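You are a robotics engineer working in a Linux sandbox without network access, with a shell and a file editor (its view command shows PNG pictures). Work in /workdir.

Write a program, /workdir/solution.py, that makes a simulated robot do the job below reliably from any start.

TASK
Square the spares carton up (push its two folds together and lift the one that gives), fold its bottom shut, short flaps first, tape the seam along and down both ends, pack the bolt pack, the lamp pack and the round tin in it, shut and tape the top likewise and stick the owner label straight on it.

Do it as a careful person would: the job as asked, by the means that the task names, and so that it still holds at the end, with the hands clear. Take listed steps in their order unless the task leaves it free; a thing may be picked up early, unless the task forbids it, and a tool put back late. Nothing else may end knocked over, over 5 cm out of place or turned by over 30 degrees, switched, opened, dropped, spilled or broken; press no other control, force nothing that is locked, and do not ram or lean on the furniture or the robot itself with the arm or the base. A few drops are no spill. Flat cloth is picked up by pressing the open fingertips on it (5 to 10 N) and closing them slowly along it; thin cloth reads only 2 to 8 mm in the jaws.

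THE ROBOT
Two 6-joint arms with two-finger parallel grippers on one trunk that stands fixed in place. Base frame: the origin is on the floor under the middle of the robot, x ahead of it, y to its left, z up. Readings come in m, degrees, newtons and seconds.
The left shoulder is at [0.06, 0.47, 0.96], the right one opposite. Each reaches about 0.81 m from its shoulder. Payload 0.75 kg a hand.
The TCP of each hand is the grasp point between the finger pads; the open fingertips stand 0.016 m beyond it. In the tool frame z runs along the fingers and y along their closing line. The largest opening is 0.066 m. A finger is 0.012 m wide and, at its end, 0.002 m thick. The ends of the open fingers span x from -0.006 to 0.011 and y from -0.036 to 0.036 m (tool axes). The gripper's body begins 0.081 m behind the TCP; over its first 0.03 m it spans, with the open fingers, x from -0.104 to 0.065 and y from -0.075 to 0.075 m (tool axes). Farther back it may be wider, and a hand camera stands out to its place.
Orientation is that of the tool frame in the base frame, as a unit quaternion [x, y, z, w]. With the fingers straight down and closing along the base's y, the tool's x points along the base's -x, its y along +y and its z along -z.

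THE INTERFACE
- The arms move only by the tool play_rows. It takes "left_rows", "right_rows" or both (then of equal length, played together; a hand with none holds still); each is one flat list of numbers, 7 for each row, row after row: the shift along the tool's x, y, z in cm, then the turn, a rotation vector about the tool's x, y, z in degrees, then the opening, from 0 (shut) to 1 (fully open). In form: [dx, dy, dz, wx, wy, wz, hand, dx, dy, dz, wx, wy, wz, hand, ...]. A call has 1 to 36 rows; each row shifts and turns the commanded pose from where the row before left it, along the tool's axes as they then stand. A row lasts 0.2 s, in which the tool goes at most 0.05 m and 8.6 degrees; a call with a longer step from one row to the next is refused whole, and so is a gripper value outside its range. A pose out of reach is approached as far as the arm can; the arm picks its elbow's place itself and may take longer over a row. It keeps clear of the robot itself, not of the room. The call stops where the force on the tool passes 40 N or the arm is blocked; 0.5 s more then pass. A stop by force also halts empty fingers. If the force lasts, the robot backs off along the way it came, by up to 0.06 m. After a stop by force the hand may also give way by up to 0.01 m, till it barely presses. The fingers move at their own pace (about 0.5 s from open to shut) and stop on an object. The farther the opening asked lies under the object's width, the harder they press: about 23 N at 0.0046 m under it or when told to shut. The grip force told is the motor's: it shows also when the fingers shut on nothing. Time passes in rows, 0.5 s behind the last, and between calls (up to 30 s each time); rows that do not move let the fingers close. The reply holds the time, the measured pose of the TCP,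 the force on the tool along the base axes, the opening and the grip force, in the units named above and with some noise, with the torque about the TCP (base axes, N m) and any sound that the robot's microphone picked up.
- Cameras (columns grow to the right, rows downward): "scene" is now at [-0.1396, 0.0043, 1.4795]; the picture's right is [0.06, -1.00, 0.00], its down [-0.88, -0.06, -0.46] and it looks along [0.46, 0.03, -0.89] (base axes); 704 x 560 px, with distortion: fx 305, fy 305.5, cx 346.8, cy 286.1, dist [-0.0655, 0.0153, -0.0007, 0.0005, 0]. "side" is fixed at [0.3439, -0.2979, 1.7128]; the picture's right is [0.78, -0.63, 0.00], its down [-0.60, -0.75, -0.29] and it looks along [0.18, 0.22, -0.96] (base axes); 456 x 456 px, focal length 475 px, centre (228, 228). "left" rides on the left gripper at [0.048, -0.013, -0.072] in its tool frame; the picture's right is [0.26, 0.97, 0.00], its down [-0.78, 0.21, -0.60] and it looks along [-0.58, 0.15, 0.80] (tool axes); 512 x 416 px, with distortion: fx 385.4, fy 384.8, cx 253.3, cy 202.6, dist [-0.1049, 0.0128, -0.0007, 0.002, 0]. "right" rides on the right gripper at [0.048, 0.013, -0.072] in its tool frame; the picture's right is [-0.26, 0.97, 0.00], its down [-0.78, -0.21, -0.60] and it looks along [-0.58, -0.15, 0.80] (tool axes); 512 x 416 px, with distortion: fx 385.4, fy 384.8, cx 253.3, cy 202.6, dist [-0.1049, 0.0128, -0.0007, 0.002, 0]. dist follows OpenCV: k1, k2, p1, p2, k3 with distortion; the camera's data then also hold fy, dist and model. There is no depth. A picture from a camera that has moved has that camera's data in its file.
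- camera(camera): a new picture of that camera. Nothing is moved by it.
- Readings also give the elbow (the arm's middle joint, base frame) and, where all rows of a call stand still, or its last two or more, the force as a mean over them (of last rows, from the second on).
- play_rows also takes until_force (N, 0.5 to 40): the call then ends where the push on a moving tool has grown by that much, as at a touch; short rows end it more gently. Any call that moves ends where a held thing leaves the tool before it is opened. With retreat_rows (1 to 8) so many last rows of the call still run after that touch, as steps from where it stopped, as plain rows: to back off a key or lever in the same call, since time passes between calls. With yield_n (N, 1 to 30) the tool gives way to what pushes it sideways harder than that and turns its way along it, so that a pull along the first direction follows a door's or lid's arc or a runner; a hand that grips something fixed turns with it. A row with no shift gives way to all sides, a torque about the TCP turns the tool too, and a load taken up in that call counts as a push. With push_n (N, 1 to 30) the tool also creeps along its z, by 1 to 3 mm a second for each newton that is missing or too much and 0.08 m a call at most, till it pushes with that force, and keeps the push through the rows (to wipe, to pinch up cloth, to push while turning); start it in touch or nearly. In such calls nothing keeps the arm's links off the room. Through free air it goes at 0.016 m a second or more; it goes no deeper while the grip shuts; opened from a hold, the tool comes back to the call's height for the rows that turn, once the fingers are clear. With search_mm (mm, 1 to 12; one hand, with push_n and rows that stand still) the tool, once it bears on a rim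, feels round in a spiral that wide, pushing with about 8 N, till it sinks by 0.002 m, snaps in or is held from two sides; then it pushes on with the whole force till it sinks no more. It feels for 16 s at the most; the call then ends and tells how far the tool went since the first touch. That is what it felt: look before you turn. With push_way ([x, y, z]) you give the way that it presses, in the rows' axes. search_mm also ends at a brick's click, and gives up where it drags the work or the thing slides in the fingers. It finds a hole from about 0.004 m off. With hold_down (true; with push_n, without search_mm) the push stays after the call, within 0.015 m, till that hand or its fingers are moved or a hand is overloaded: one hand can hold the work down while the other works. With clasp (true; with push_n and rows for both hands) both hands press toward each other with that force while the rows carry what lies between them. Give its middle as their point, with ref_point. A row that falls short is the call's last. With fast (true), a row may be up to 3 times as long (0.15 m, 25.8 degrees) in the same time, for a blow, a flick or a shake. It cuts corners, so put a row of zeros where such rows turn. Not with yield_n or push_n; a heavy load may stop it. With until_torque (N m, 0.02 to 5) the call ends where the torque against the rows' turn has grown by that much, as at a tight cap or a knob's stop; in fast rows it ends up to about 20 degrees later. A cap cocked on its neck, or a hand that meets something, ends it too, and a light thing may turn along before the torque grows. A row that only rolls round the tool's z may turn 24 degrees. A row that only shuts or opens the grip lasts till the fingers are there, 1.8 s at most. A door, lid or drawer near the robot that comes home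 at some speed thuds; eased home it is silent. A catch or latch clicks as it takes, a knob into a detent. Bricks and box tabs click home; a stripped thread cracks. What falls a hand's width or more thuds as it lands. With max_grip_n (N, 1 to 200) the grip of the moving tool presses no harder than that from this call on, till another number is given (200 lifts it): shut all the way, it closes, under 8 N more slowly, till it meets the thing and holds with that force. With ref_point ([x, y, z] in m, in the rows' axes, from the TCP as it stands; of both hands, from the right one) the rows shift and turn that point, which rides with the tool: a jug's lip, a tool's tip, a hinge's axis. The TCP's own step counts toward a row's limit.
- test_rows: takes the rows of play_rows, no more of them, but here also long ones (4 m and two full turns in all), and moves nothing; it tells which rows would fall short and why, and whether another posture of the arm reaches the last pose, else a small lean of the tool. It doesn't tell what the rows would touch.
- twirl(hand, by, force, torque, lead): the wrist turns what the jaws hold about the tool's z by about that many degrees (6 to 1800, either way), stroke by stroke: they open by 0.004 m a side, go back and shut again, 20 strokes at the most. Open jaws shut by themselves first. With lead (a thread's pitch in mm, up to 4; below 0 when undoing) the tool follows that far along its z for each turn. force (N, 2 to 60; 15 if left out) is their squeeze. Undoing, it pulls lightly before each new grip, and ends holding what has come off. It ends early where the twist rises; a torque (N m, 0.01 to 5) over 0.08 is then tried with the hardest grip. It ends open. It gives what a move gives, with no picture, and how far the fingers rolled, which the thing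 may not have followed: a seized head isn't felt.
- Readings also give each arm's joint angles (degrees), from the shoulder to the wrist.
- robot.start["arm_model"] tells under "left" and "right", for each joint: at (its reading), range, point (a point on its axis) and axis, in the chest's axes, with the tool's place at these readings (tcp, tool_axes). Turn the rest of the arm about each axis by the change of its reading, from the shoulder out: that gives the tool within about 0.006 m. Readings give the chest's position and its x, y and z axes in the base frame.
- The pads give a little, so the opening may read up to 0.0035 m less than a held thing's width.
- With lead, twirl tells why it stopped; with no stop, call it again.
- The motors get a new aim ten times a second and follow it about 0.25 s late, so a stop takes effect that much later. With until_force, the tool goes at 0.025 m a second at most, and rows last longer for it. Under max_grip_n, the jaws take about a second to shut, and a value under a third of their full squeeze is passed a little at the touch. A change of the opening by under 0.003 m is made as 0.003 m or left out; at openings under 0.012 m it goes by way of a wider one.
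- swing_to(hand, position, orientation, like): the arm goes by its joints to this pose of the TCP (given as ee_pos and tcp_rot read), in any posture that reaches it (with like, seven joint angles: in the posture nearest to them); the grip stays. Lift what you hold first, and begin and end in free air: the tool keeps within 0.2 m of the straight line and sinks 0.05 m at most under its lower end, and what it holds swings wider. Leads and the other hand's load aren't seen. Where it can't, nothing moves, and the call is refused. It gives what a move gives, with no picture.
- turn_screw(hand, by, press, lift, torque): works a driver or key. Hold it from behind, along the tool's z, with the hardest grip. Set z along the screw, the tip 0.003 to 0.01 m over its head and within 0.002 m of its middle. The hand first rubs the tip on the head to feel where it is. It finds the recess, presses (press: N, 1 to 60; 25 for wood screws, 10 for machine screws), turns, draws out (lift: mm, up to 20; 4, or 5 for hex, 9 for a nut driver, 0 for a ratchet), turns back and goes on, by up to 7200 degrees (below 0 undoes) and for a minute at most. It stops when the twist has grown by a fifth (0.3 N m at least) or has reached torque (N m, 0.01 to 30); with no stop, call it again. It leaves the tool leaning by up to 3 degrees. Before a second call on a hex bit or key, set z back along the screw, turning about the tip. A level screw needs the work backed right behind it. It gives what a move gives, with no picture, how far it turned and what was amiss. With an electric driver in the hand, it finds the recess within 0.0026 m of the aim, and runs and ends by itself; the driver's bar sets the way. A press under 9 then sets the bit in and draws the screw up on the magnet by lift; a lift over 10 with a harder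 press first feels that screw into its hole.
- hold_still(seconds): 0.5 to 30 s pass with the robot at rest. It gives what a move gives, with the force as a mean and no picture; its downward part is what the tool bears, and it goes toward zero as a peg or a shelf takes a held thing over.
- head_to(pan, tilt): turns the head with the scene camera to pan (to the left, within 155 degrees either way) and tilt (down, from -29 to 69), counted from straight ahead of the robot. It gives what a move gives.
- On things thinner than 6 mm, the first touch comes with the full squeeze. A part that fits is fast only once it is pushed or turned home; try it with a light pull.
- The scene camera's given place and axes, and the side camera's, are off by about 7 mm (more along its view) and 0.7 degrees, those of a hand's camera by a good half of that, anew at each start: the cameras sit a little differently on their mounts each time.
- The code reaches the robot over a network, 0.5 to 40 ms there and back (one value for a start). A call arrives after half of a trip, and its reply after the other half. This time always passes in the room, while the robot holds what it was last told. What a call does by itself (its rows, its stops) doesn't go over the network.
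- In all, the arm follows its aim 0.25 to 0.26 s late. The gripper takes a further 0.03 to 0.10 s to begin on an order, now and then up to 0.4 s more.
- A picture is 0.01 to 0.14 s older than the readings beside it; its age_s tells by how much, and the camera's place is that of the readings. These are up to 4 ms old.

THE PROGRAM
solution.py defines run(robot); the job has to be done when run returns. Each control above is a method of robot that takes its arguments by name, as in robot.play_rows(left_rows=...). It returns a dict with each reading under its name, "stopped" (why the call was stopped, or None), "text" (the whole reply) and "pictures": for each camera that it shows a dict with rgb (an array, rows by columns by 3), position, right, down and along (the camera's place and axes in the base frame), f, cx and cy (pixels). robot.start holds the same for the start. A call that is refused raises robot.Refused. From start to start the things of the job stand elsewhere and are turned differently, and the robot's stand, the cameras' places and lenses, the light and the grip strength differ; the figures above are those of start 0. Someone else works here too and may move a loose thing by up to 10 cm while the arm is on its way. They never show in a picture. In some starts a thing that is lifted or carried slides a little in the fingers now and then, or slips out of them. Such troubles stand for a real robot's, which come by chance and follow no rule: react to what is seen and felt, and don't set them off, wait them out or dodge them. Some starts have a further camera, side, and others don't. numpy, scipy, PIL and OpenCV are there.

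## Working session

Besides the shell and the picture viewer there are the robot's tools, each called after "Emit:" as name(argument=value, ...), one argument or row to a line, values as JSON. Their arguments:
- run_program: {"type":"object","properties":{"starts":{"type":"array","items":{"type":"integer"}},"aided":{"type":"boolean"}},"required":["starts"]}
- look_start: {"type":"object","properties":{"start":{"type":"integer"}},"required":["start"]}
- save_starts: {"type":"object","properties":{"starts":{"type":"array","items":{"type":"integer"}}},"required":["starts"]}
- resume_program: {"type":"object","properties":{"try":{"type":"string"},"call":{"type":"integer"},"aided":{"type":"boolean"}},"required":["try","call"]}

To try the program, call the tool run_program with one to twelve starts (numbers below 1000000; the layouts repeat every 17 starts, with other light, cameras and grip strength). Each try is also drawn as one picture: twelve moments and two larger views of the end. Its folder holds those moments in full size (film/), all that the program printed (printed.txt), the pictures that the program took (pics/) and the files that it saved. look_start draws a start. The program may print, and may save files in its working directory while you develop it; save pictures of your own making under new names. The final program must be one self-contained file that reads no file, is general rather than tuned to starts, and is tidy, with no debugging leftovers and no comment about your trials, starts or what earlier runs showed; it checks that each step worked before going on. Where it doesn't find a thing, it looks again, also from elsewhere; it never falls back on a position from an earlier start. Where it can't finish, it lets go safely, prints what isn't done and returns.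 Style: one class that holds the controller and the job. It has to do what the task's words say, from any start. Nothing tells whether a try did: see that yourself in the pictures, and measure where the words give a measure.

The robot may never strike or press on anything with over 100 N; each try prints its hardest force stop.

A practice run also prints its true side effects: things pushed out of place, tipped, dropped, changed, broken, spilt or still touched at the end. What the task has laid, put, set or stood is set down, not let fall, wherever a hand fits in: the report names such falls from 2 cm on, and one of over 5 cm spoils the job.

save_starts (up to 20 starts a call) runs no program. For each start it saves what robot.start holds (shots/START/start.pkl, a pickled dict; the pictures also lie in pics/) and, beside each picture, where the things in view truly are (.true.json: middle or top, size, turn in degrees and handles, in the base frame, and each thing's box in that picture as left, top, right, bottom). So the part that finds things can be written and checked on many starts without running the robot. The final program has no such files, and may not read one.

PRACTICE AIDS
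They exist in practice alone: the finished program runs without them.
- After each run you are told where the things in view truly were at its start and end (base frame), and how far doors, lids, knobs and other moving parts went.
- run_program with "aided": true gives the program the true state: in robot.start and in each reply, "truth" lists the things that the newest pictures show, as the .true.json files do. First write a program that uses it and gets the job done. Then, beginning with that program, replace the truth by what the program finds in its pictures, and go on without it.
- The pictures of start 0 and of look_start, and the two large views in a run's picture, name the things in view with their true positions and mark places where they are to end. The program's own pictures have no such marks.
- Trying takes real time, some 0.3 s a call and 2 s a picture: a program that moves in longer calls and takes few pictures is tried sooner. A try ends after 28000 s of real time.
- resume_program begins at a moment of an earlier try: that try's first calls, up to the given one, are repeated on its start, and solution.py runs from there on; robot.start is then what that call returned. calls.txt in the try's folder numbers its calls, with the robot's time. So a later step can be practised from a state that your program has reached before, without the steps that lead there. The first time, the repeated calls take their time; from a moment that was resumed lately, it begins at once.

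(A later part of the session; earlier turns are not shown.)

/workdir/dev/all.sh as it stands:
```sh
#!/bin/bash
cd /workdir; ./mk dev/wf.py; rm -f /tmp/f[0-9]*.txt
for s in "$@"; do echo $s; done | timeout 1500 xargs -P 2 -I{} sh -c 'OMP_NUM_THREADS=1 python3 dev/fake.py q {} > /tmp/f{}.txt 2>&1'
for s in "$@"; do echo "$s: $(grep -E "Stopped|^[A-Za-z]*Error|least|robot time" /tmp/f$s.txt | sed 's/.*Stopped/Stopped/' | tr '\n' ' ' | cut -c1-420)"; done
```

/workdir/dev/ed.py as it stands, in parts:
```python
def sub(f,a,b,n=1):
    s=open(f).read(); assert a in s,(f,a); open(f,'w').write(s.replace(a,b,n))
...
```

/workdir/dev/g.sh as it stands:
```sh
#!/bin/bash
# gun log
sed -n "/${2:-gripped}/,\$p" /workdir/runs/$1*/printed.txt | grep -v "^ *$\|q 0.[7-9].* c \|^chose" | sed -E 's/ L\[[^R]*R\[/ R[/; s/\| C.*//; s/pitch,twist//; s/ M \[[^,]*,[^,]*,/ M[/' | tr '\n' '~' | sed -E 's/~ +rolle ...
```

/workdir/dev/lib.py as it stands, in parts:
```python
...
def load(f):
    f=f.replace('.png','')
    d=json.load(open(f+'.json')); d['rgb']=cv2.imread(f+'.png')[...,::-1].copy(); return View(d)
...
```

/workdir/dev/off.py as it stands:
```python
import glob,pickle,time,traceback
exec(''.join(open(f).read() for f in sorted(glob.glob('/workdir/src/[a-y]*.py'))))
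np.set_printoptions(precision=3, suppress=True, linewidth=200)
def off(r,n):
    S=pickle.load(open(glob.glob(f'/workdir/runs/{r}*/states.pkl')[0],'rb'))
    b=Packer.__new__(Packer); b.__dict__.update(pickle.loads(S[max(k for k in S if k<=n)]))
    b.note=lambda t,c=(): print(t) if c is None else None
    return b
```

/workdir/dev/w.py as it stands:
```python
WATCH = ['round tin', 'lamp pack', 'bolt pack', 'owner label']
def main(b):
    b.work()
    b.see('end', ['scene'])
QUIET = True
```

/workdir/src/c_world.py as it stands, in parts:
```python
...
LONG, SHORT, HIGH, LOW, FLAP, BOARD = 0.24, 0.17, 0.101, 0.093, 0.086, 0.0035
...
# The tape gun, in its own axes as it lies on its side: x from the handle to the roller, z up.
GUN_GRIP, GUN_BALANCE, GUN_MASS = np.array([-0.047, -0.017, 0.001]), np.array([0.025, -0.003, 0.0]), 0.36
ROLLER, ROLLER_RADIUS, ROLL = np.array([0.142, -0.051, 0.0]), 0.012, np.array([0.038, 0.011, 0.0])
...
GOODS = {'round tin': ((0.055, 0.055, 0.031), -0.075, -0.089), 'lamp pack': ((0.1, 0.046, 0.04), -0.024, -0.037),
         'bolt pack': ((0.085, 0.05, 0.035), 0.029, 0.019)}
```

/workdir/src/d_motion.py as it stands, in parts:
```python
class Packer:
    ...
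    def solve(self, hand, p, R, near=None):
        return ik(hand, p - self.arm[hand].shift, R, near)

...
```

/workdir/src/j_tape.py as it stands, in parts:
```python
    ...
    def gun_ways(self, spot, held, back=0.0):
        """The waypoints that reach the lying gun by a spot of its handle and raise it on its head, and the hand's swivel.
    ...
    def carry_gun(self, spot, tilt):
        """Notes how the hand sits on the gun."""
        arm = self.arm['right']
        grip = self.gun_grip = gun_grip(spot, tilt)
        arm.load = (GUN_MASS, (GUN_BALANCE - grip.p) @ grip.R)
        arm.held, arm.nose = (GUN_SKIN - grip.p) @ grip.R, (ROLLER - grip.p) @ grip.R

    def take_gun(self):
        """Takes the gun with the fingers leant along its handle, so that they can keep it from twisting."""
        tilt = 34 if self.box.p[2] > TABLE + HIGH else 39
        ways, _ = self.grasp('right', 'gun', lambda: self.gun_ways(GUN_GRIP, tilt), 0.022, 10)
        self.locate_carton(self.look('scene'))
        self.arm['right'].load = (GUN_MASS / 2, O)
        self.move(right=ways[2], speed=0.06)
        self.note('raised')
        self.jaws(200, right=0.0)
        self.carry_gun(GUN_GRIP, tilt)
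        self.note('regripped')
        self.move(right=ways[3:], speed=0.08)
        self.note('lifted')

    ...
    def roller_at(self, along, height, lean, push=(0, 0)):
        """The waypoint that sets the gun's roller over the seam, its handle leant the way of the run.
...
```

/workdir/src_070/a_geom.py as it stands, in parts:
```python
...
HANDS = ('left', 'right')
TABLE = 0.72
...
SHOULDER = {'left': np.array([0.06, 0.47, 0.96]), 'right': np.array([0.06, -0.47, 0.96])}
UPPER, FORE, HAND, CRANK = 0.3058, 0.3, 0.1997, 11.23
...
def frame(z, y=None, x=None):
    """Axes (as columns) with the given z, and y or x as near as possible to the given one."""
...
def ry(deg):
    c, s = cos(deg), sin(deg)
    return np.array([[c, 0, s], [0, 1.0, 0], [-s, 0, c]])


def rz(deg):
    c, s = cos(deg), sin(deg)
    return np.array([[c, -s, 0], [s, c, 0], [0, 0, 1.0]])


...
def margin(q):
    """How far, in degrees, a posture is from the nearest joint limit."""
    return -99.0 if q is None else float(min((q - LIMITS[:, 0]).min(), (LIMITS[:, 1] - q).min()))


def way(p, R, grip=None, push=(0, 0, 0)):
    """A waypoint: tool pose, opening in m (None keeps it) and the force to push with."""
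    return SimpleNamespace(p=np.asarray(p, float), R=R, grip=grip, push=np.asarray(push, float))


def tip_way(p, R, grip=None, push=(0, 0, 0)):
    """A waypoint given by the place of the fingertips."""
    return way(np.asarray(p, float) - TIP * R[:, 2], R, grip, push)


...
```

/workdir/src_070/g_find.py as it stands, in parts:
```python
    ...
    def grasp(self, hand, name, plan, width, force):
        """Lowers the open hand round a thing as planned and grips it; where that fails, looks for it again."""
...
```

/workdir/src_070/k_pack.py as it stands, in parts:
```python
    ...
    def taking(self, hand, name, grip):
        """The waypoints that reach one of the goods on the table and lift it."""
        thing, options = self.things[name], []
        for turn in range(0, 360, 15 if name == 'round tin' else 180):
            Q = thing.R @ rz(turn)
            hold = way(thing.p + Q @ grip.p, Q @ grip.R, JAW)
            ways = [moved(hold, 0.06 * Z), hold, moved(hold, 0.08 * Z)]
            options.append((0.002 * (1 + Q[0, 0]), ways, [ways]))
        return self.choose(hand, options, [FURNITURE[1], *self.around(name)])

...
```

```bash
cd /workdir && python3 - <<'EOF'
exec(open('dev/ed.py').read())
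sub('src/k_pack.py', """        for turn in range(0, 360, 15 if name == 'round tin' else 180):
            Q = thing.R @ rz(turn)
""", """        for turn, swivel in itertools.product(range(0, 360, 30 if name == 'round tin' else 180), range(-15, 16, 3)):
            Q = thing.R @ rz(turn + swivel)
""")
sub('src/k_pack.py', "options.append((0.002 * (1 + Q[0, 0]), ways, [ways]))", "options.append((0.002 * (1 + Q[0, 0]) + 5e-4 * abs(swivel), ways, [ways]))")
sub('src/j_tape.py', """        tilt = 34 if self.box.p[2] > TABLE + HIGH else 39
        ways, _ = self.grasp('right', 'gun', lambda: self.gun_ways(GUN_GRIP, tilt), 0.022, 10)""", """        ways, _ = self.grasp('right', 'gun', lambda: self.gun_ways(GUN_GRIP, GUN_TILT), 0.022, 10)""")
sub('src/j_tape.py', "self.carry_gun(GUN_GRIP, tilt)", "self.carry_gun(GUN_GRIP, GUN_TILT)")
sub('src/c_world.py', "GUN_GRIP, GUN_BALANCE, GUN_MASS = np.array([-0.047, -0.017, 0.001]), np.array([0.025, -0.003, 0.0]), 0.36", "GUN_GRIP, GUN_TILT = np.array([-0.047, -0.017, 0.001]), 35\nGUN_BALANCE, GUN_MASS = np.array([0.025, -0.003, 0.0]), 0.36")
EOF
cat > /tmp/c3.py <<'EOF'
exec(open('dev/off.py').read())
import json
b=off('070_start34',266); b.note=lambda *a: None
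rng=np.random.default_rng(1); base=dict(b.things)
L={}
for s in range(17):
    T={}
    for f in glob.glob(f'/workdir/shots/{s}/pics/*.true.json'):
        for t in json.load(open(f))['things']: T[t['name']]=t
    L[s]=T
for name in GOODS:
    P=np.array([[*L[s][name]['centre'][:2], L[s][name]['yaw']] for s in L if name in L[s]])
    print(name, len(P), [(round(p[0]*100),round(p[1]*100),round(p[2])) for p in P])
    size=GOODS[name][0]; tin=name=='round tin'; bad=[]; t0=time.time()
    grip = tip_way([0.0 if tin else 0.04 - size[0] / 2, 0, size[2] / 2 - 0.014], ry(33) @ frame(-Z, x=-X) if tin else ry(27) @ frame(-Z, x=X))
    N=60 if tin else 150
    for i in range(N):
        p=P[rng.integers(len(P))]; d=rng.uniform(0,.1)*rz(rng.uniform(0,360))[:2,0]
        xy=p[:2]+d; yaw=rng.uniform(-90,90)
        if xy[0]<0.26: continue
        b.things={name:way((*xy,TABLE+size[2]/2),rz(yaw))}
        hand=HANDS[int(xy[1]<0)]
        try: b.taking(hand,name,grip)
        except RuntimeError: bad.append((round(xy[0]*100),round(xy[1]*100),round(yaw)))
    print('  bad',len(bad),'of',N,bad[:25], 'time %.2f'%((time.time()-t0)/N))
EOF
timeout 500 python3 /tmp/c3.py
```

```text
round tin 17 [(40, 30, -112), (32, 30, -167), (37, 25, -16), (39, 46, 65), (47, 42, -114), (40, 42, 18), (38, 45, 113), (33, 38, -103), (32, 39, 36), (42, 28, -153), (36, 33, 24), (38, 42, -130), (45, 33, 133), (39, 46, 119), (48, 43, -39), (43, 44, -144), (46, 41, -146)]
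  bad 0 of 60 [] time 0.01
lamp pack 17 [(38, -32, -97), (33, -32, -93), (36, -39, -92), (35, -36, -79), (38, -34, -84), (38, -32, -93), (28, -31, -100), (30, -36, -93), (33, -40, -126), (38, -32, -93), (37, -34, -84), (30, -37, -83), (39, -32, -121), (27, -32, -77), (38, -32, -93), (38, -32, -93), (38, -32, -93)]
  bad 7 of 150 [(38, -33, 21), (37, -22, 39), (35, -26, 35), (37, -39, 13), (36, -35, 16), (27, -29, 40), (32, -27, 38)] time 0.01
bolt pack 17 [(46, 39, 155), (42, 38, -80), (51, 40, 94), (44, 27, -21), (46, 27, -111), (36, 30, -118), (36, 25, 127), (29, 26, 62), (30, 24, 165), (36, 46, 179), (50, 25, 156), (34, 28, 158), (57, 40, 21), (30, 27, 42), (40, 26, -86), (39, 25, 104), (40, 30, -141)]
  bad 10 of 150 [(39, 22, -35), (29, 25, -39), (40, 29, -29), (43, 46, 2), (39, 25, -38), (41, 37, -9), (39, 40, -9), (39, 26, -30), (27, 22, -55), (43, 48, -3)] time 0.01
```

```bash
cd /workdir && sed -i 's/range(-15, 16, 3)):/range(-22, 23, 2)):/' src/k_pack.py && sed -i 's/N=60 if tin else 150/N=60 if tin else 600/' /tmp/c3.py && sed -i 's/try: b.taking(hand,name,grip)/try: w=b.taking(hand,name,grip)[0][1]; sw.append(abs(wrap(heading(w.R[:,1])-90-yaw,180)))/; s/bad=\[\]; t0/bad=[]; sw=[]; t0/; s/print(.  bad./print(np.percentile(sw,[70,80,90,95,99,100]).round()); print("  bad"/' /tmp/c3.py && timeout 500 python3 /tmp/c3.py | grep -v "^[a-z]"
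```

```text
[60. 90. 90. 90. 90. 90.]
  bad 0 of 60 [] time 0.02
[ 0.  2. 12. 18. 22. 22.]
  bad 1 of 600 [(38, -40, 12)] time 0.01
[ 0.  6. 14. 18. 22. 22.]
  bad 0 of 600 [] time 0.01
```

```bash
cd /workdir && timeout 550 dev/all.sh 0 9; ./mk dev/w.py
```

```text
0: RuntimeError: a pose is out of reach of the right arm Stopped, as a pose is out of reach of the right arm. Not done: taping the top, labelling robot time 477 cpu 82 least [(121, -0.01), (122, -0.042), (123, -0.036), (124, -0.0), (125, 0.002), (126, -0.002), (127, -0.007), (128, -0.011), (129, -0.015), (130, -0.01)] 45l.labe2 46l.labe2 47l.labe2 175L.roun2 
9: RuntimeError: a pose is out of reach of the right arm Stopped, as a pose is out of reach of the right arm. Not done: taping the top, labelling robot time 481 cpu 54 least [(121, -0.01), (122, -0.042), (123, -0.036), (124, -0.0), (125, 0.002), (126, -0.002), (127, -0.007), (128, -0.011), (129, -0.015), (130, -0.01)] 214L.bolt0 
```

```bash
cd /workdir && grep -B12 -A22 "   from" /tmp/f9.txt | cut -c1-170 | tail -42
```

```text
(no output)
```

```bash
cd /workdir && grep -v "^ *$" /tmp/f9.txt | cut -c1-170 | tail -24 | head -20
```

```text
254 folded, 257 astride, chose right room 0.0080 cost 0.0000
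263 gripped, 265 raised, 266 regripped, 267 lifted, Traceback (most recent call last):
  File "solution.py", line 2006, in work
    part()
    ~~~~^^
  File "solution.py", line 1770, in tape
    self.tape_seam(5.5 + again)
    ~~~~~~~~~~~~~~^^^^^^^^^^^^^
  File "solution.py", line 1735, in tape_seam
    self.start_tape(force)
    ~~~~~~~~~~~~~~~^^^^^^^
  File "solution.py", line 1709, in start_tape
    self.travel(but=('gun',), right=[self.roller_at(*stop) for stop in
    ~~~~~~~~~~~^^^^^^^^^^^^^^^^^^^^^^^^^^^^^^^^^^^^^^^^^^^^^^^^^^^^^^^
                                     (*beside, (far, r, 0), (-far, r, 15), (-far, -0.05, 55))])
                                     ^^^^^^^^^^^^^^^^^^^^^^^^^^^^^^^^^^^^^^^^^^^^^^^^^^^^^^^^^^
  File "solution.py", line 1090, in travel
    raise RuntimeError(f'a pose is out of reach of the {hand} arm')
RuntimeError: a pose is out of reach of the right arm
Stopped, as a pose is out of reach of the right arm. Not done: taping the top, labelling
```

```bash
cd /workdir && cat > /tmp/c1.py <<'EOF'
exec(open('dev/off.py').read())
b=off('075_start37',134)
r=ROLLER_RADIUS; near=LONG/2+BOARD+r; far=-near
for z,tilt in ((0.856,35),(0.856,38),(0.774,35),(0.774,38)):
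    b.box.p=np.array([0.418,-0.055,z]); b.box.R=rz(155); b.carry_gun(np.array([-0.047,-0.017,0.001]),tilt)
    print('z',z,'tilt',tilt)
    for stop in [(far - 0.02, 0.035, 24),(far - 0.02, 0.035, 14), (far - 0.02, -0.005, 16), (far - 0.015, -0.056, 8),(far,r,0),(0,r,2),(near-.04,r,4),(near,r,15),(near,r,35),(near,-.05,55)]:
        w=b.roller_at(*stop); q=b.solve('right',w.p,w.R)
        if q is None: print('  none',stop); continue
        print('  ',np.round(stop[:3],3), q.round(), 'wr %.3f'%np.linalg.norm(w.p-HAND*w.R[:,2]-SHOULDER['right']), 'm %.0f'%margin(q))
EOF
timeout 100 python3 /tmp/c1.py
```

```text
z 0.856 tilt 35
   [-0.156  0.035 24.   ] [ 35.  12.  79.  23.  34. -55.] wr 0.502 m 57
   [-0.156  0.035 14.   ] [ 29.  18.  68.  31.  45. -56.] wr 0.532 m 51
   [-0.156 -0.005 16.   ] [ 30.  17.  78.  35.  37. -62.] wr 0.506 m 52
   [-0.151 -0.056  8.   ] [ 26.  23.  78.  46.  39. -69.] wr 0.505 m 46
   [-0.136  0.012  0.   ] [ 24.  26.  60.  41.  55. -53.] wr 0.550 m 43
   [0.    0.012 2.   ] [ 40.   8.  86.  33.  38. -44.] wr 0.481 m 61
   [0.096 0.012 4.   ] [ 55.   2.  94.  12.  30. -20.] wr 0.454 m 67
   [ 0.136  0.012 15.   ] [ 70.   1.  95. -26.  31.  13.] wr 0.449 m 68
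   [ 0.136  0.012 35.   ] [ 85.   6.  95. -61.  42.  35.] wr 0.449 m 63
   [ 0.136 -0.05  55.   ] [ 96.  21. 100. -87.  55.  55.] wr 0.434 m 48
z 0.856 tilt 38
   [-0.156  0.035 24.   ] [ 35.  13.  76.  16.  37. -50.] wr 0.509 m 56
   [-0.156  0.035 14.   ] [ 30.  19.  65.  26.  49. -51.] wr 0.540 m 50
   [-0.156 -0.005 16.   ] [ 31.  17.  75.  29.  39. -56.] wr 0.513 m 52
   [-0.151 -0.056  8.   ] [ 27.  23.  75.  40.  41. -63.] wr 0.512 m 46
   [-0.136  0.012  0.   ] [ 24.  27.  56.  37.  59. -50.] wr 0.558 m 42
   [0.    0.012 2.   ] [ 40.   9.  83.  28.  42. -39.] wr 0.490 m 60
   [0.096 0.012 4.   ] [ 55.   3.  91.  10.  35. -17.] wr 0.464 m 66
   [ 0.136  0.012 15.   ] [ 70.   2.  92. -24.  35.  11.] wr 0.459 m 67
   [ 0.136  0.012 35.   ] [ 85.   8.  92. -57.  46.  32.] wr 0.459 m 61
   [ 0.136 -0.05  55.   ] [ 96.  22.  97. -83.  58.  51.] wr 0.444 m 47
z 0.774 tilt 35
   [-0.156  0.035 24.   ] [ 35.  14.  92.  37.  21. -72.] wr 0.462 m 55
   [-0.156  0.035 14.   ] [ 29.  19.  82.  43.  33. -70.] wr 0.493 m 50
   [-0.156 -0.005 16.   ] [ 30.  20.  89.  51.  26. -81.] wr 0.472 m 49
   [-0.151 -0.056  8.   ] [ 26.  27.  86.  62.  31. -88.] wr 0.479 m 42
   [-0.136  0.012  0.   ] [ 24.  27.  74.  50.  45. -68.] wr 0.516 m 42
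   [0.    0.012 2.   ] [ 40.  11.  97.  48.  27. -62.] wr 0.441 m 58
   [0.096 0.012 4.   ] [ 55.   6. 105.  24.  16. -32.] wr 0.412 m 63
   [ 0.136  0.012 15.   ] [ 70.   5. 107. -45.  18.  34.] wr 0.406 m 64
   [ 0.136  0.012 35.   ] [ 85.  11. 105. -78.  37.  57.] wr 0.413 m 58
   [ 0.136 -0.05  55.   ] [ 96.  31. 103. -96.  56.  70.] wr 0.422 m 38
z 0.774 tilt 38
   [-0.156  0.035 24.   ] [ 35.  15.  90.  26.  23. -60.] wr 0.469 m 54
   [-0.156  0.035 14.   ] [ 30.  20.  80.  35.  35. -63.] wr 0.500 m 49
   [-0.156 -0.005 16.   ] [ 31.  20.  87.  41.  27. -71.] wr 0.478 m 49
   [-0.151 -0.056  8.   ] [ 27.  27.  85.  53.  32. -80.] wr 0.485 m 42
   [-0.136  0.012  0.   ] [ 24.  27.  71.  45.  47. -62.] wr 0.523 m 42
   [0.    0.012 2.   ] [ 40.  12.  95.  40.  29. -53.] wr 0.450 m 57
   [0.096 0.012 4.   ] [ 55.   6. 103.  16.  20. -25.] wr 0.421 m 63
   [ 0.136  0.012 15.   ] [ 70.   6. 104. -38.  22.  27.] wr 0.416 m 63
   [ 0.136  0.012 35.   ] [ 85.  12. 103. -72.  40.  51.] wr 0.423 m 57
   [ 0.136 -0.05  55.   ] [ 96.  31. 100. -91.  57.  66.] wr 0.432 m 38
```

```bash
cd /workdir && python3 - <<'EOF'
exec(open('dev/ed.py').read())
sub('src/j_tape.py', """        ways, _ = self.grasp('right', 'gun', lambda: self.gun_ways(GUN_GRIP, GUN_TILT), 0.022, 10)""", """        tilt = 35 if self.box.p[2] > TABLE + HIGH else 41
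        ways, _ = self.grasp('right', 'gun', lambda: self.gun_ways(GUN_GRIP, tilt), 0.022, 10)""")
sub('src/j_tape.py', "self.carry_gun(GUN_GRIP, GUN_TILT)", "self.carry_gun(GUN_GRIP, tilt)")
sub('src/c_world.py', "GUN_GRIP, GUN_TILT = np.array([-0.047, -0.017, 0.001]), 35\nGUN_BALANCE, GUN_MASS = np.array([0.025, -0.003, 0.0]), 0.36", "GUN_GRIP, GUN_BALANCE, GUN_MASS = np.array([-0.047, -0.017, 0.001]), np.array([0.025, -0.003, 0.0]), 0.36")
EOF
timeout 550 dev/all.sh 0 9 3 12; ./mk dev/w.py
```

```text
0: robot time 592 cpu 99 least [(121, -0.01), (122, -0.042), (123, -0.036), (124, -0.0), (125, 0.002), (126, -0.002), (127, -0.007), (128, -0.011), (129, -0.015), (130, -0.01), (275, -0.012), (276, -0.052), (277, -0.047), (278, -0.003), (279, -0.002), (280, -0.012), (281, -0.017), (282, -0.022), (283, -0.027), (284, -0.022), (285, 0.005), (315, 0.0)] 45l.labe2 46l.labe2 47l.labe2 175L.roun2 303L.labe-10 
9: robot time 596 cpu 81 least [(121, -0.01), (122, -0.042), (123, -0.036), (124, -0.0), (125, 0.002), (126, -0.002), (127, -0.007), (128, -0.011), (129, -0.015), (130, -0.01), (275, -0.012), (276, -0.052), (277, -0.047), (278, -0.003), (279, -0.002), (280, -0.012), (281, -0.017), (282, -0.022), (283, -0.027), (284, -0.022), (285, 0.005), (315, 0.0)] 214L.bolt0 303L.labe-10 
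3: robot time 577 cpu 41 least [(116, -0.01), (117, -0.042), (118, -0.036), (119, -0.0), (120, 0.002), (121, -0.002), (122, -0.007), (123, -0.011), (124, -0.015), (125, -0.01), (269, -0.012), (270, -0.052), (271, -0.047), (272, -0.003), (273, -0.002), (274, -0.012), (275, -0.017), (276, -0.022), (277, -0.027), (278, -0.022), (279, 0.005), (309, 0.0)] 208L.bolt2 211L.labe-2 297L.labe-10 
12: robot time 593 cpu 33 least [(122, -0.01), (123, -0.042), (124, -0.036), (125, -0.0), (126, 0.002), (127, -0.002), (128, -0.007), (129, -0.011), (130, -0.015), (131, -0.01), (276, -0.012), (277, -0.052), (278, -0.047), (279, -0.003), (280, -0.002), (281, -0.012), (282, -0.017), (283, -0.022), (284, -0.027), (285, -0.022), (286, 0.005), (316, 0.0)] 43l.tab2 156r.lamp0 176L.roun2 215L.bolt0 304L.labe-10 
```

Emit:
run_program(
  starts=[37,34,43,46],
  aided=true,
)

```text
start 37: the program ran to its end; ended at 380 s after 190 calls; force stops 0; side effects: spares tape gun is still touched; picture: runs/078_start37/film.png
truly, at the start (base frame, m): spares carton middle [0.495, 0.05, 0.722], turned -90.0 degrees; bolt pack middle [0.435, 0.268, 0.737], turned -21.0 degrees; spares carton inside top [0.45, 0.05, 0.808], turned -90.0 degrees; lamp pack middle [0.35, -0.357, 0.74], turned -79.0 degrees; round tin middle [0.387, 0.455, 0.735], turned 65.0 degrees; owner label middle [0.535, 0.265, 0.795], turned -90.0 degrees; spares carton back bottom flap middle [0.401, -0.12, 0.732], turned to 0.0 degrees (shut 90.0, open 0.0); spares carton front bottom flap middle [0.401, 0.05, 0.722], turned to 0.0 degrees (shut 90.0, open 0.0); spares carton left bottom flap middle [0.405, 0.085, 0.729], turned to 0.0 degrees (shut 90.0, open 0.0); label feeder middle [0.561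, 0.265, 0.757], turned -90.0 degrees; spares carton back wall middle [0.495, -0.12, 0.732], turned to 178.0 degrees (shut 90.0, open 0.0); spares carton left wall middle [0.495, 0.085, 0.729], turned to 2.0 degrees (shut 90.0, open 0.0); spares carton back top flap middle [0.589, -0.12, 0.732], turned to 0.0 degrees (shut 90.0, open 0.0); spares carton left top flap middle [0.585, 0.085, 0.729], turned to 0.0 degrees (shut 90.0, open 0.0); spares carton front top flap middle [0.589, 0.05, 0.722], turned to 0.0 degrees (shut 90.0, open 0.0)
truly, at the end (base frame, m): spares carton middle [0.375, -0.114, 0.856], turned -21.0 degrees; bolt pack middle [0.435, 0.268, 0.737], turned -21.0 degrees; spares carton inside top [0.406, -0.033, 0.901], turned -21.0 degrees; lamp pack middle [0.35, -0.357, 0.74], turned -79.0 degrees; round tin middle [0.387, 0.455, 0.735], turned 65.0 degrees; owner label middle [0.535, 0.265, 0.795], turned -90.0 degrees; red tape gun middle [0.234, 0.024, 1.197], turned 2.0 degrees; spares carton back bottom flap middle [0.428, 0.006, 0.907], turned to 90.3 degrees (shut 90.0, open 0.0); spares carton left bottom flap middle [0.335, -0.007, 0.9], turned to 94.4 degrees (shut 90.0, open 0.0); spares carton front bottom flap middle [0.39, -0.073, 0.907], turned to 90.3 degrees (shut 90.0, open 0.0); spares carton back wall middle [0.443, 0.046, 0.856], turned to 92.3 degrees (shut 90.0, open 0.0); spares carton left wall middle [0.295, 0.01, 0.856], turned to 87.7 degrees (shut 90.0, open 0.0); spares carton back top flap middle [0.443, 0.045, 0.763], turned to 1.5 degrees (shut 90.0, open 0.0); spares carton left top flap middle [0.295, 0.01, 0.767], turned to -1.2 degrees (shut 90.0, open 0.0); spares carton front top flap middle [0.375,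 -0.114, 0.763], turned to -0.4 degrees (shut 90.0, open 0.0); label feeder middle [0.561, 0.265, 0.757], turned -90.0 degrees
truly, parts that move: spares carton back bottom flap turns from 90 (shut) to 0 (open) degrees: 0 at the start, -9.8 to 90.3 on the way, 90.3 at the end; spares carton front bottom flap turns from 90 (shut) to 0 (open) degrees: 0 at the start, 0 to 90.4 on the way, 90.3 at the end; spares carton left bottom flap turns from 90 (shut) to 0 (open) degrees: 0 at the start, -1.1 to 172 on the way, 94.4 at the end; spares carton back wall turns from 90 (shut) to 0 (open) degrees: 178 at the start, 84.5 to 178 on the way, 92.3 at the end; spares carton left wall turns from 90 (shut) to 0 (open) degrees: 2 at the start, 2 to 95.5 on the way, 87.7 at the end; spares carton back top flap turns from 90 (shut) to 0 (open) degrees: 0 at the start, -3.5 to 4.3 on the way, 1.5 at the end; spares carton left top flap turns from 90 (shut) to 0 (open) degrees: 0 at the start, -1.2 to 0 on the way, -1.2 at the end; spares carton front top flap turns from 90 (shut) to 0 (open) degrees: 0 at the start, -2.4 to 5.1 on the way, -0.4 at the end

start 34: the program ran to its end; ended at 848 s after 387 calls; force stops 1, the hardest at 41 N; side effects: none; picture: runs/078_start34/film.png
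truly, at the start (base frame, m): spares carton middle [0.477, 0.029, 0.722], turned -89.0 degrees; bolt pack middle [0.457, 0.393, 0.737], turned 155.0 degrees; spares carton inside top [0.432, 0.028, 0.808], turned -89.0 degrees; lamp pack middle [0.377, -0.319, 0.74], turned -97.0 degrees; round tin middle [0.397, 0.298, 0.735], turned -112.0 degrees; owner label middle [0.508, 0.259, 0.795], turned -90.0 degrees; spares carton back bottom flap middle [0.386, -0.143, 0.732], turned to 0.0 degrees (shut 90.0, open 0.0); spares carton right bottom flap middle [0.39, -0.178, 0.725], turned to -0.0 degrees (shut 90.0, open 0.0); label feeder middle [0.534, 0.259, 0.757], turned -90.0 degrees; spares carton back wall middle [0.48, -0.141, 0.732], turned to 178.0 degrees (shut 90.0, open 0.0); spares carton front bottom flap middle [0.383, 0.027, 0.722], turned to 0.0 degrees (shut 90.0, open 0.0); spares carton right wall middle [0.48, -0.176, 0.725], turned to 2.0 degrees (shut 90.0, open 0.0); spares carton left bottom flap middle [0.386, 0.063, 0.729], turned to 0.0 degrees (shut 90.0, open 0.0); spares carton left wall middle [0.476, 0.064, 0.729], turned to 2.0 degrees (shut 90.0, open 0.0); spares carton back top flap middle [0.573, -0.14, 0.732], turned to 0.0 degrees (shut 90.0, open 0.0); spares carton right top flap middle [0.57, -0.175, 0.725], turned to -0.0 degrees (shut 90.0, open 0.0)
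truly, at the end (base frame, m): spares carton middle [0.387, -0.13, 0.772], turned 155.0 degrees; bolt pack middle [0.421, -0.007, 0.743], turned -107.0 degrees; spares carton inside top [0.424, -0.051, 0.728], turned 155.0 degrees; lamp pack middle [0.471, -0.042, 0.747], turned -117.0 degrees; round tin middle [0.505, -0.087, 0.743], turned -135.0 degrees; owner label middle [0.405, -0.087, 0.825], turned -115.0 degrees; label feeder middle [0.534, 0.259, 0.757], turned -90.0 degrees
truly, parts that move: spares carton back bottom flap turns from 90 (shut) to 0 (open) degrees: 0 at the start, -17.7 to 90.3 on the way, 90 at the end; spares carton right bottom flap turns from 90 (shut) to 0 (open) degrees: -0 at the start, -0.5 to 127.8 on the way, 89.7 at the end; spares carton back wall turns from 90 (shut) to 0 (open) degrees: 178 at the start, 83.7 to 178 on the way, 92.1 at the end; spares carton front bottom flap turns from 90 (shut) to 0 (open) degrees: 0 at the start, -0.2 to 90.4 on the way, 90 at the end; spares carton right wall turns from 90 (shut) to 0 (open) degrees: 2 at the start, 2 to 96.3 on the way, 87.9 at the end; spares carton left bottom flap turns from 90 (shut) to 0 (open) degrees: 0 at the start, -0.4 to 171.3 on the way, 89.7 at the end; spares carton left wall turns from 90 (shut) to 0 (open) degrees: 2 at the start, 2 to 96.3 on the way, 87.9 at the end; spares carton back top flap turns from 90 (shut) to 0 (open) degrees: 0 at the start, -1.1 to 90.4 on the way, 90.2 at the end

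start 43: the program ran to its end; ended at 790 s after 415 calls; force stops 2, the hardest at 40 N; side effects: none; picture: runs/078_start43/film.png
truly, at the start (base frame, m): spares carton middle [0.495, 0.05, 0.722], turned -90.0 degrees; bolt pack middle [0.362, 0.458, 0.737], turned 179.0 degrees; spares carton inside top [0.45, 0.05, 0.808], turned -90.0 degrees; lamp pack middle [0.383, -0.32, 0.74], turned -93.0 degrees; round tin middle [0.424, 0.28, 0.735], turned -153.0 degrees; owner label middle [0.535, 0.265, 0.795], turned -90.0 degrees; spares carton back bottom flap middle [0.401, -0.12, 0.732], turned to 0.0 degrees (shut 90.0, open 0.0); spares carton front bottom flap middle [0.401, 0.05, 0.722], turned to 0.0 degrees (shut 90.0, open 0.0); spares carton back wall middle [0.495, -0.12, 0.732], turned to 178.0 degrees (shut 90.0, open 0.0); spares carton left bottom flap middle [0.405, 0.085, 0.729], turned to 0.0 degrees (shut 90.0, open 0.0); label feeder middle [0.561, 0.265, 0.757], turned -90.0 degrees; spares carton left wall middle [0.495, 0.085, 0.729], turned to 2.0 degrees (shut 90.0, open 0.0); spares carton back top flap middle [0.589, -0.12, 0.732], turned to 0.0 degrees (shut 90.0, open 0.0); spares carton front top flap middle [0.589, 0.05, 0.722], turned to 0.0 degrees (shut 90.0, open 0.0); spares carton left top flap middle [0.585, 0.085, 0.729], turned to 0.0 degrees (shut 90.0, open 0.0); red tape gun middle [0.569, -0.371, 0.749], turned 10.0 degrees
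truly, at the end (base frame, m): spares carton middle [0.394, -0.102, 0.772], turned 154.0 degrees; bolt pack middle [0.424, -0.023, 0.741], turned -121.0 degrees; spares carton inside top [0.432, -0.024, 0.728], turned 154.0 degrees; lamp pack middle [0.47, -0.041, 0.747], turned -120.0 degrees; round tin middle [0.507, -0.079, 0.743], turned 170.0 degrees; owner label middle [0.535, 0.265, 0.795], turned -90.0 degrees; red tape gun middle [0.541, -0.389, 0.749], turned -5.0 degrees; spares carton front top flap middle [0.394, -0.103, 0.866], turned to -1.3 degrees (shut 90.0, open 0.0); label feeder middle [0.561, 0.265, 0.757], turned -90.0 degrees
truly, parts that move: spares carton back bottom flap turns from 90 (shut) to 0 (open) degrees: 0 at the start, -11.2 to 90.3 on the way, 90 at the end; spares carton front bottom flap turns from 90 (shut) to 0 (open) degrees: 0 at the start, -1.5 to 90.4 on the way, 90.1 at the end; spares carton back wall turns from 90 (shut) to 0 (open) degrees: 178 at the start, 82.7 to 178 on the way, 90.6 at the end; spares carton left bottom flap turns from 90 (shut) to 0 (open) degrees: 0 at the start, -2 to 170.2 on the way, 89.8 at the end; spares carton left wall turns from 90 (shut) to 0 (open) degrees: 2 at the start, 2 to 97.3 on the way, 89.4 at the end; spares carton back top flap turns from 90 (shut) to 0 (open) degrees: 0 at the start, -4.7 to 5.9 on the way, 1.2 at the end; spares carton front top flap turns from 90 (shut) to 0 (open) degrees: 0 at the start, -9.8 to 6.8 on the way, -1.3 at the end; spares carton left top flap turns from 90 (shut) to 0 (open) degrees: 0 at the start, -1.9 to 86.1 on the way, 49.2 at the end

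start 46: the program ran to its end; ended at 533 s after 266 calls; force stops 0; side effects: none; picture: runs/078_start46/film.png
truly, at the start (base frame, m): spares carton middle [0.46, 0.045, 0.722], turned -93.0 degrees; bolt pack middle [0.575, 0.396, 0.737], turned 21.0 degrees; spares carton inside top [0.415, 0.048, 0.808], turned -93.0 degrees; lamp pack middle [0.393, -0.315, 0.74], turned -121.0 degrees; round tin middle [0.452, 0.327, 0.735], turned 133.0 degrees; owner label middle [0.544, 0.26, 0.795], turned -90.0 degrees; spares carton back bottom flap middle [0.356, -0.119, 0.732], turned to 0.0 degrees (shut 90.0, open 0.0); spares carton back wall middle [0.45, -0.124, 0.732], turned to 178.0 degrees (shut 90.0, open 0.0); label feeder middle [0.57, 0.26, 0.757], turned -90.0 degrees; spares carton front bottom flap middle [0.366, 0.051, 0.722], turned to 0.0 degrees (shut 90.0, open 0.0); spares carton left bottom flap middle [0.372, 0.086, 0.729], turned to 0.0 degrees (shut 90.0, open 0.0); spares carton back top flap middle [0.543, -0.13, 0.732], turned to 0.0 degrees (shut 90.0, open 0.0); spares carton left wall middle [0.462, 0.08, 0.729], turned to 2.0 degrees (shut 90.0, open 0.0); spares carton front top flap middle [0.553, 0.04, 0.722], turned to 0.0 degrees (shut 90.0, open 0.0); spares carton left top flap middle [0.552, 0.075, 0.729], turned to 0.0 degrees (shut 90.0, open 0.0)
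truly, at the end (base frame, m): spares carton middle [0.373, -0.126, 0.856], turned -24.0 degrees; bolt pack middle [0.575, 0.396, 0.737], turned 21.0 degrees; spares carton inside top [0.409, -0.047, 0.901], turned -24.0 degrees; lamp pack middle [0.412, -0.407, 0.74], turned -122.0 degrees; round tin middle [0.452, 0.327, 0.735], turned 133.0 degrees; owner label middle [0.544, 0.26, 0.795], turned -90.0 degrees; spares carton front bottom flap middle [0.391, -0.087, 0.907], turned to 90.2 degrees (shut 90.0, open 0.0)
truly, parts that move: spares carton back bottom flap turns from 90 (shut) to 0 (open) degrees: 0 at the start, -13.1 to 90.3 on the way, 90.3 at the end; spares carton back wall turns from 90 (shut) to 0 (open) degrees: 178 at the start, 83.5 to 178 on the way, 92.3 at the end; spares carton front bottom flap turns from 90 (shut) to 0 (open) degrees: 0 at the start, -0.5 to 90.4 on the way, 90.2 at the end; spares carton left bottom flap turns from 90 (shut) to 0 (open) degrees: 0 at the start, -0.7 to 172 on the way, 94.5 at the end; spares carton back top flap turns from 90 (shut) to 0 (open) degrees: 0 at the start, -4.6 to 3.2 on the way, 1.5 at the end; spares carton left wall turns from 90 (shut) to 0 (open) degrees: 2 at the start, 2 to 96.5 on the way, 87.7 at the end; spares carton front top flap turns from 90 (shut) to 0 (open) degrees: 0 at the start, -2.5 to 6 on the way, 0.2 at the end; spares carton left top flap turns from 90 (shut) to 0 (open) degrees: 0 at the start, -1.9 to 0 on the way, -1.2 at the end
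```

```bash
cd /workdir && for s in 37 46; do echo "== $s"; dev/g.sh 078_start$s "gun in hand" | grep -v "^#.*\(seen\|gripped\|raised\|lifted\)" | cut -c1-140 | head -52; done
```

```text
== 37
 gun in hand [-51.8 -17. -1.7 33.4] q 0.77
#125 in hand R[515 -93 1136]e[-2 0 5]F[1 -1 -8]w22 ro [-159 6 34] grip [-56 -21 -5] [-0.4 -0.0] lean 24 M[ -0.29] w 0.0218 21.0
#126 [-0.151 -0.056 8. ] R[564 -109 1051]e[1 0 1]F[-12 -5 -6]w22 ro [-151 -1 -58] grip [-56 -20 -6] [-0.0 -1.0] lean 8 M[ -0.0] w 0.0218 21.
#130 [-0.136 -0.054 14. ] R[532 -103 1052]e[3 -5 1]F[20 5 -4]w25 ro [-135 7 -58] grip [-58 -19 -5] [-1.0 10.5] lean 12 M[ 1.19] w 0.025 21.0
#131 [-0.136 -0.01 17. ] R[518 -96 1093]e[-1 -1 -1]F[8 -2 -9]w26 ro [-138 6 -16] grip [-58 -20 -5] [-1.3 13.3] lean 17 M[ 0.86] w 0.0257 21.
#132 [-0.142 0.026 4. ] R[569 -115 1131]e[2 -4 0]F[-13 -7 -10]w22 ro [-147 3 17] grip [-62 -20 -8] [-0.4 0.2] lean 4 M[ -0.01] w 0.0218 20.3
 gun in hand [-64. -17. -3.3 33.7] q 0.66
#133 in hand R[569 -115 1131]e[2 -4 0]F[-13 -7 -10]w22 ro [-147 3 17] grip [-62 -20 -8] [-0.6 0.2] lean 4 M[ -0.01] w 0.0218 20.3
 #134 heard: rip rip
#134 [-0.035 0.012 0. ] R[484 -79 1121]e[2 -4 -6]F[10 5 5]w22 ro [-34 5 10] grip [-60 -20 -7] [-0.5 -0.1] lean -1 M[ -0.21] w 0.0218 20.3
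 #136 heard: rip rip
#136 [0.116 0.012 12. ] R[303 -7 1122]e[2 -3 -7]F[3 8 1]w22 ro [116 8 11] grip [-58 -20 -6] [-0.6 -0.1] lean 11 M[ -0.18] w 0.0218 20.0
#137 [0.143 -0.015 59. ] R[140 60 1031]e[4 -1 2]F[1 1 -1]w22 ro [145 3 -9] grip [-59 -22 -4] [-0.8 -0.7] lean 58 M[ -0.43] w 0.0218 20.5
 #138 heard: rip
#138 [0.136 -0.02 50. ] R[171 50 1050]e[5 -3 2]F[-7 12 -6]w26 ro [137 16 -16] grip [-62 -22 -6] [-4.8 -13.5] lean 48 M[ -1.23] w 0.0259 21.3
 #139 heard: rip
#139 [0.136 -0.054 49. ] R[174 49 1016]e[6 -2 1]F[-6 3 0]w26 ro [139 20 -52] grip [-61 -21 -6] [-5.4 -14.5] lean 47 M[ -1.0] w 0.026 21.2
 #140 heard: snap
#140 [0.136 -0.054 42. ] R[196 41 1032]e[9 -2 2]F[-4 12 -5]w26 ro [141 18 -53] grip [-61 -21 -6] [-5.8 -14.4] lean 38 M[ -0.76] w 0.0262 21.
#141 [0.186 0.04 20. ] R[210 31 1157]e[2 -1 3]F[0 2 -7]w24 ro [213 3 44] grip [-60 -22 -6] [-0.1 -9.0] lean 11 M[ -0.16] w 0.0241 21.4
#144 on its head R[495 -395 867]e[3 -2 7]F[8 1 -2]w23 ro [-376 300 -162] grip [-64 -13 -3] [4.2 -4.2] lean 53 M[ -0.37] w 0.0226 20.9
#145 laid R[514 -396 749]e[0 -1 4]F[-7 -1 10]w22 ro [-421 268 -168] grip [-53 -12 1] [-32.5 1.6] lean 89 M[ -0.12] w 0.0218 9.7
 carton by scene: C[414 -40 856] h159 r0 t0 s91 q 0.92
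 tape the seam [0.57 0.57 0.57 0.61]
 tape the near end [0.66 0.66 0.68 0.7 ]
 tape the far end [0.02 0.02 0.02 0.03]
#156 astride R[292 -472 1052]e[-2 -2 -1]F[3 1 2]w66 
 carton by scene: C[409 -46 856] h159 r0 t0 s91 q 0.64
 gun in hand [-48.9 -17.1 -4.7 35.1] q 0.73
#168 in hand R[511 -82 1133]e[-1 4 2]F[1 0 -8]w22 ro [-158 1 33] grip [-54 -21 -9] [-0.5 -0.2] lean 24 M[ -0.26] w 0.0218 20.6
#169 [-0.151 -0.056 8. ] R[562 -99 1048]e[4 -2 1]F[-12 -5 -5]w22 ro [-154 1 -59] grip [-54 -20 -9] [-0.5 -0.6] lean 8 M[ -0.06] w 0.0218 20.
#172 [-0.136 -0.054 14. ] R[528 -88 1048]e[4 0 0]F[21 4 -6]w26 ro [-138 5 -61] grip [-56 -20 -8] [-1.6 13.5] lean 13 M[ 1.46] w 0.0263 21.2
#173 [-0.136 -0.01 17. ] R[513 -81 1087]e[-1 3 -5]F[6 -3 -11]w27 ro [-136 4 -20] grip [-57 -20 -8] [-1.2 15.0] lean 17 M[ 1.17] w 0.0271 21.
#174 [-0.142 0.026 4. ] R[561 -97 1128]e[-1 2 0]F[-14 -6 -11]w22 ro [-140 -11 15] grip [-60 -21 -12] [3.2 -0.2] lean 4 M[ -0.04] w 0.0218 17
 gun in hand [-61.7 -17.1 -8. 39.1] q 0.57
#175 in hand R[561 -97 1128]e[-1 2 0]F[-14 -6 -11]w22 ro [-139 -15 15] grip [-60 -21 -12] [-0.2 -0.5] lean 3 M[ -0.04] w 0.0218 17.4
 #176 heard: rip rip
#176 [-0.035 0.012 0. ] R[476 -61 1120]e[0 2 -5]F[10 5 6]w22 ro [-28 0 11] grip [-59 -20 -12] [-0.3 -0.6] lean -2 M[ -0.27] w 0.0218 17.7
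 #178 heard: rip rip rip
#178 [0.116 0.012 12. ] R[294 9 1121]e[-2 4 -6]F[4 8 0]w22 ro [123 7 10] grip [-58 -21 -10] [0.2 -0.8] lean 10 M[ -0.22] w 0.0218 17.4
#179 [0.143 -0.015 59. ] R[132 69 1028]e[0 2 0]F[1 2 -2]w22 ro [149 5 -13] grip [-58 -22 -9] [0.4 -1.0] lean 57 M[ -0.46] w 0.0218 17.5
 #180 heard: rip
#180 [0.136 -0.02 50. ] R[164 61 1048]e[3 1 2]F[-6 12 -5]w27 ro [139 25 -16] grip [-61 -21 -11] [-5.9 -14.6] lean 49 M[ -1.37] w 0.0266 21.0
#181 [0.136 -0.054 49. ] R[167 60 1014]e[3 1 0]F[-6 3 0]w27 ro [139 27 -52] grip [-62 -20 -11] [-6.4 -14.8] lean 48 M[ -1.16] w 0.0268 21.0
 #182 heard: snap
#182 [0.136 -0.054 42. ] R[191 51 1031]e[9 0 2]F[-3 10 -6]w27 ro [144 27 -55] grip [-60 -20 -12] [-6.3 -15.2] lean 38 M[ -0.49] w 0.0268 21.
#183 [0.186 0.04 20. ] R[205 42 1154]e[2 2 2]F[0 0 -9]w24 ro [216 -3 40] grip [-61 -22 -12] [2.8 -9.2] lean 11 M[ -0.15] w 0.0242 20.7
Traceback (most recent call last):
 File "solution.py" line 2006 in work
 part()
 

== 46
 gun in hand [-56.6 -16.7 5.3 35.5] q 0.71
#144 in hand R[519 -96 1134]e[-1 3 4]F[1 0 -9]w22 ro [-158 -9 33] grip [-52 -13 4] [-0.2 0.1] lean 25 M[ -0.3] w 0.0218 22.4
#145 [-0.151 -0.056 8. ] R[565 -124 1056]e[3 -2 2]F[-10 -4 -5]w22 ro [-156 1 -52] grip [-54 -13 4] [-0.3 0.2] lean 9 M[ -0.1] w 0.0218 22.6
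#149 [-0.136 -0.054 14. ] R[530 -114 1056]e[3 -4 1]F[20 4 -3]w25 ro [-136 7 -55] grip [-55 -11 5] [-1.8 11.3] lean 13 M[ 1.33] w 0.025 23.8
#150 [-0.136 -0.01 17. ] R[516 -104 1098]e[-2 1 -1]F[6 -2 -10]w26 ro [-136 8 -12] grip [-56 -11 5] [-2.6 13.8] lean 18 M[ 0.95] w 0.0259 24.
#151 [-0.142 0.026 4. ] R[567 -124 1136]e[1 -1 1]F[-14 -6 -10]w22 ro [-145 11 24] grip [-59 -12 3] [-3.3 1.0] lean 5 M[ -0.07] w 0.0218 22.1
 gun in hand [-61. -16.9 3.8 32.3] q 0.75
#152 in hand R[567 -124 1136]e[1 -1 1]F[-14 -6 -10]w22 ro [-145 11 24] grip [-59 -12 2] [-0.2 0.8] lean 5 M[ -0.07] w 0.0218 22.1
 #153 heard: rip rip
#153 [-0.035 0.012 0. ] R[482 -86 1121]e[0 -1 -3]F[8 3 5]w22 ro [-32 2 11] grip [-60 -12 3] [-0.2 0.4] lean -1 M[ -0.18] w 0.0218 23.1
 #155 heard: rip rip rip
#155 [0.116 0.012 12. ] R[305 -6 1125]e[0 0 -2]F[4 6 0]w22 ro [116 2 11] grip [-60 -13 3] [-0.7 0.5] lean 12 M[ -0.13] w 0.0218 22.5
#156 [0.143 -0.015 59. ] R[144 65 1029]e[-1 1 2]F[-1 1 0]w22 ro [147 2 -16] grip [-57 -14 3] [-0.6 -0.5] lean 58 M[ -0.45] w 0.0218 22.8
 #157 heard: rip
#157 [0.136 -0.02 50. ] R[177 54 1048]e[3 -1 2]F[-6 12 -6]w26 ro [137 20 -22] grip [-60 -15 1] [-6.0 -13.4] lean 48 M[ -1.23] w 0.0259 23.8
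 #158 heard: rip
#158 [0.136 -0.054 49. ] R[180 52 1016]e[4 -1 2]F[-6 2 1]w26 ro [138 21 -57] grip [-59 -15 2] [-6.5 -14.5] lean 46 M[ -0.97] w 0.0262 23.4
 #159 heard: snap
#159 [0.136 -0.054 42. ] R[200 43 1031]e[6 -2 2]F[-5 12 -4]w26 ro [141 22 -58] grip [-60 -15 1] [-6.7 -14.4] lean 38 M[ -0.56] w 0.0264 23.7
#160 [0.186 0.04 20. ] R[217 33 1155]e[2 0 4]F[-1 1 -9]w23 ro [197 -3 38] grip [-64 -13 1] [0.5 -3.7] lean 16 M[ -0.19] w 0.0226 24.2
#164 on its head R[527 -394 863]e[-1 0 3]F[11 1 -4]w22 ro [-411 246 -163] grip [-61 -18 4] [2.0 -0.6] lean 55 M[ -0.21] w 0.0218 22.4
#165 laid R[584 -400 755]e[-3 0 2]F[-11 -2 8]w22 ro [-490 215 -168] grip [-51 -16 6] [-31.3 2.2] lean 89 M[ -0.03] w 0.0218 8.5
 carton by scene: C[421 -53 856] h156 r0 t0 s91 q 0.82
 tape the seam [0.58 0.58 0.58 0.62]
 tape the near end [0.62 0.62 0.62 0.68]
 tape the far end [0.01 0.02 0.02 0.03]
#176 astride R[293 -471 1058]e[-1 -1 0]F[4 0 2]w66 
 carton by scene: C[417 -58 856] h156 r0 t0 s91 q 0.63
 gun in hand [-52.2 -16.8 3.2 34.8] q 0.76
#189 in hand R[514 -101 1137]e[-3 2 6]F[0 -1 -10]w22 ro [-158 -5 33] grip [-55 -13 2] [-0.3 0.5] lean 25 M[ -0.27] w 0.0218 23.1
#190 [-0.151 -0.056 8. ] R[562 -129 1052]e[2 -4 2]F[-11 -3 -5]w22 ro [-155 1 -59] grip [-56 -12 2] [-0.1 0.3] lean 9 M[ -0.12] w 0.0218 22.0
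#193 [-0.136 -0.054 14. ] R[529 -117 1052]e[3 -3 1]F[20 3 -4]w26 ro [-137 2 -61] grip [-58 -11 3] [-1.4 13.1] lean 13 M[ 1.67] w 0.0259 23.4
#194 [-0.136 -0.01 17. ] R[514 -109 1091]e[-2 1 -4]F[7 -4 -11]w27 ro [-137 7 -21] grip [-58 -11 3] [-2.2 15.9] lean 18 M[ 1.02] w 0.0269 24.
#195 [-0.142 0.026 4. ] R[564 -127 1130]e[0 -1 -1]F[-12 -6 -9]w22 ro [-143 7 15] grip [-62 -12 0] [-2.8 0.2] lean 4 M[ -0.06] w 0.0218 22.1
 gun in hand [-65.8 -16.9 1.7 32.2] q 0.76
#196 in hand R[564 -127 1130]e[0 -1 -1]F[-12 -6 -9]w22 ro [-143 7 15] grip [-62 -12 0] [-0.2 0.2] lean 4 M[ -0.06] w 0.0218 22.1
 #197 heard: rip rip
#197 [-0.035 0.012 0. ] R[479 -89 1124]e[0 -1 -4]F[8 4 6]w22 ro [-32 1 11] grip [-63 -12 0] [-0.5 0.4] lean -1 M[ -0.2] w 0.0218 21.5
 #199 heard: rip rip rip
#199 [0.116 0.012 12. ] R[303 -9 1128]e[1 0 -3]F[6 6 3]w22 ro [118 4 11] grip [-62 -12 0] [0.3 -0.2] lean 11 M[ -0.11] w 0.0218 21.2
#200 [0.143 -0.015 59. ] R[139 62 1029]e[0 -1 -1]F[0 1 0]w22 ro [145 6 -16] grip [-60 -14 0] [-0.0 0.1] lean 59 M[ -0.41] w 0.0218 22.1
 #201 heard: rip
#201 [0.136 -0.02 50. ] R[174 52 1049]e[5 -3 0]F[-7 13 -6]w28 ro [139 28 -25] grip [-63 -14 -1] [-7.0 -16.6] lean 47 M[ -1.38] w 0.0276 24.2
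#202 [0.136 -0.054 49. ] R[176 51 1016]e[5 -2 -1]F[-6 4 0]w28 ro [139 30 -59] grip [-63 -15 -1] [-7.5 -17.1] lean 46 M[ -1.04] w 0.0276 23.8
 #203 heard: snap
#203 [0.136 -0.054 42. ] R[201 40 1034]e[11 -4 2]F[-4 10 -5]w28 ro [144 30 -61] grip [-63 -14 -2] [-7.3 -16.9] lean 36 M[ -0.32] w 0.0276 24
#204 [0.186 0.04 20. ] R[212 31 1157]e[1 0 1]F[0 1 -10]w23 ro [203 4 36] grip [-67 -13 -2] [0.7 -5.5] lean 15 M[ -0.21] w 0.023 20.3
#207 on its head R[522 -396 865]e[2 -1 5]F[10 2 -3]w22 ro [-408 254 -163] grip [-61 -17 0] [4.5 -1.7] lean 53 M[ -0.22] w 0.0218 22.9
#208 laid R[570 -401 751]e[-1 -1 1]F[-11 -1 7]w22 ro [-480 222 -168] grip [-51 -17 3] [-31.4 1.9] lean 89 M[ -0.08] w 0.0218 8.9
 carton by scene: C[418 -51 856] h156 r0 t0 s91 q 0.86
 tape the seam [0.58 0.58 0.58 0.62]
 tape the near end [0.62 0.63 0.65 0.69]
```

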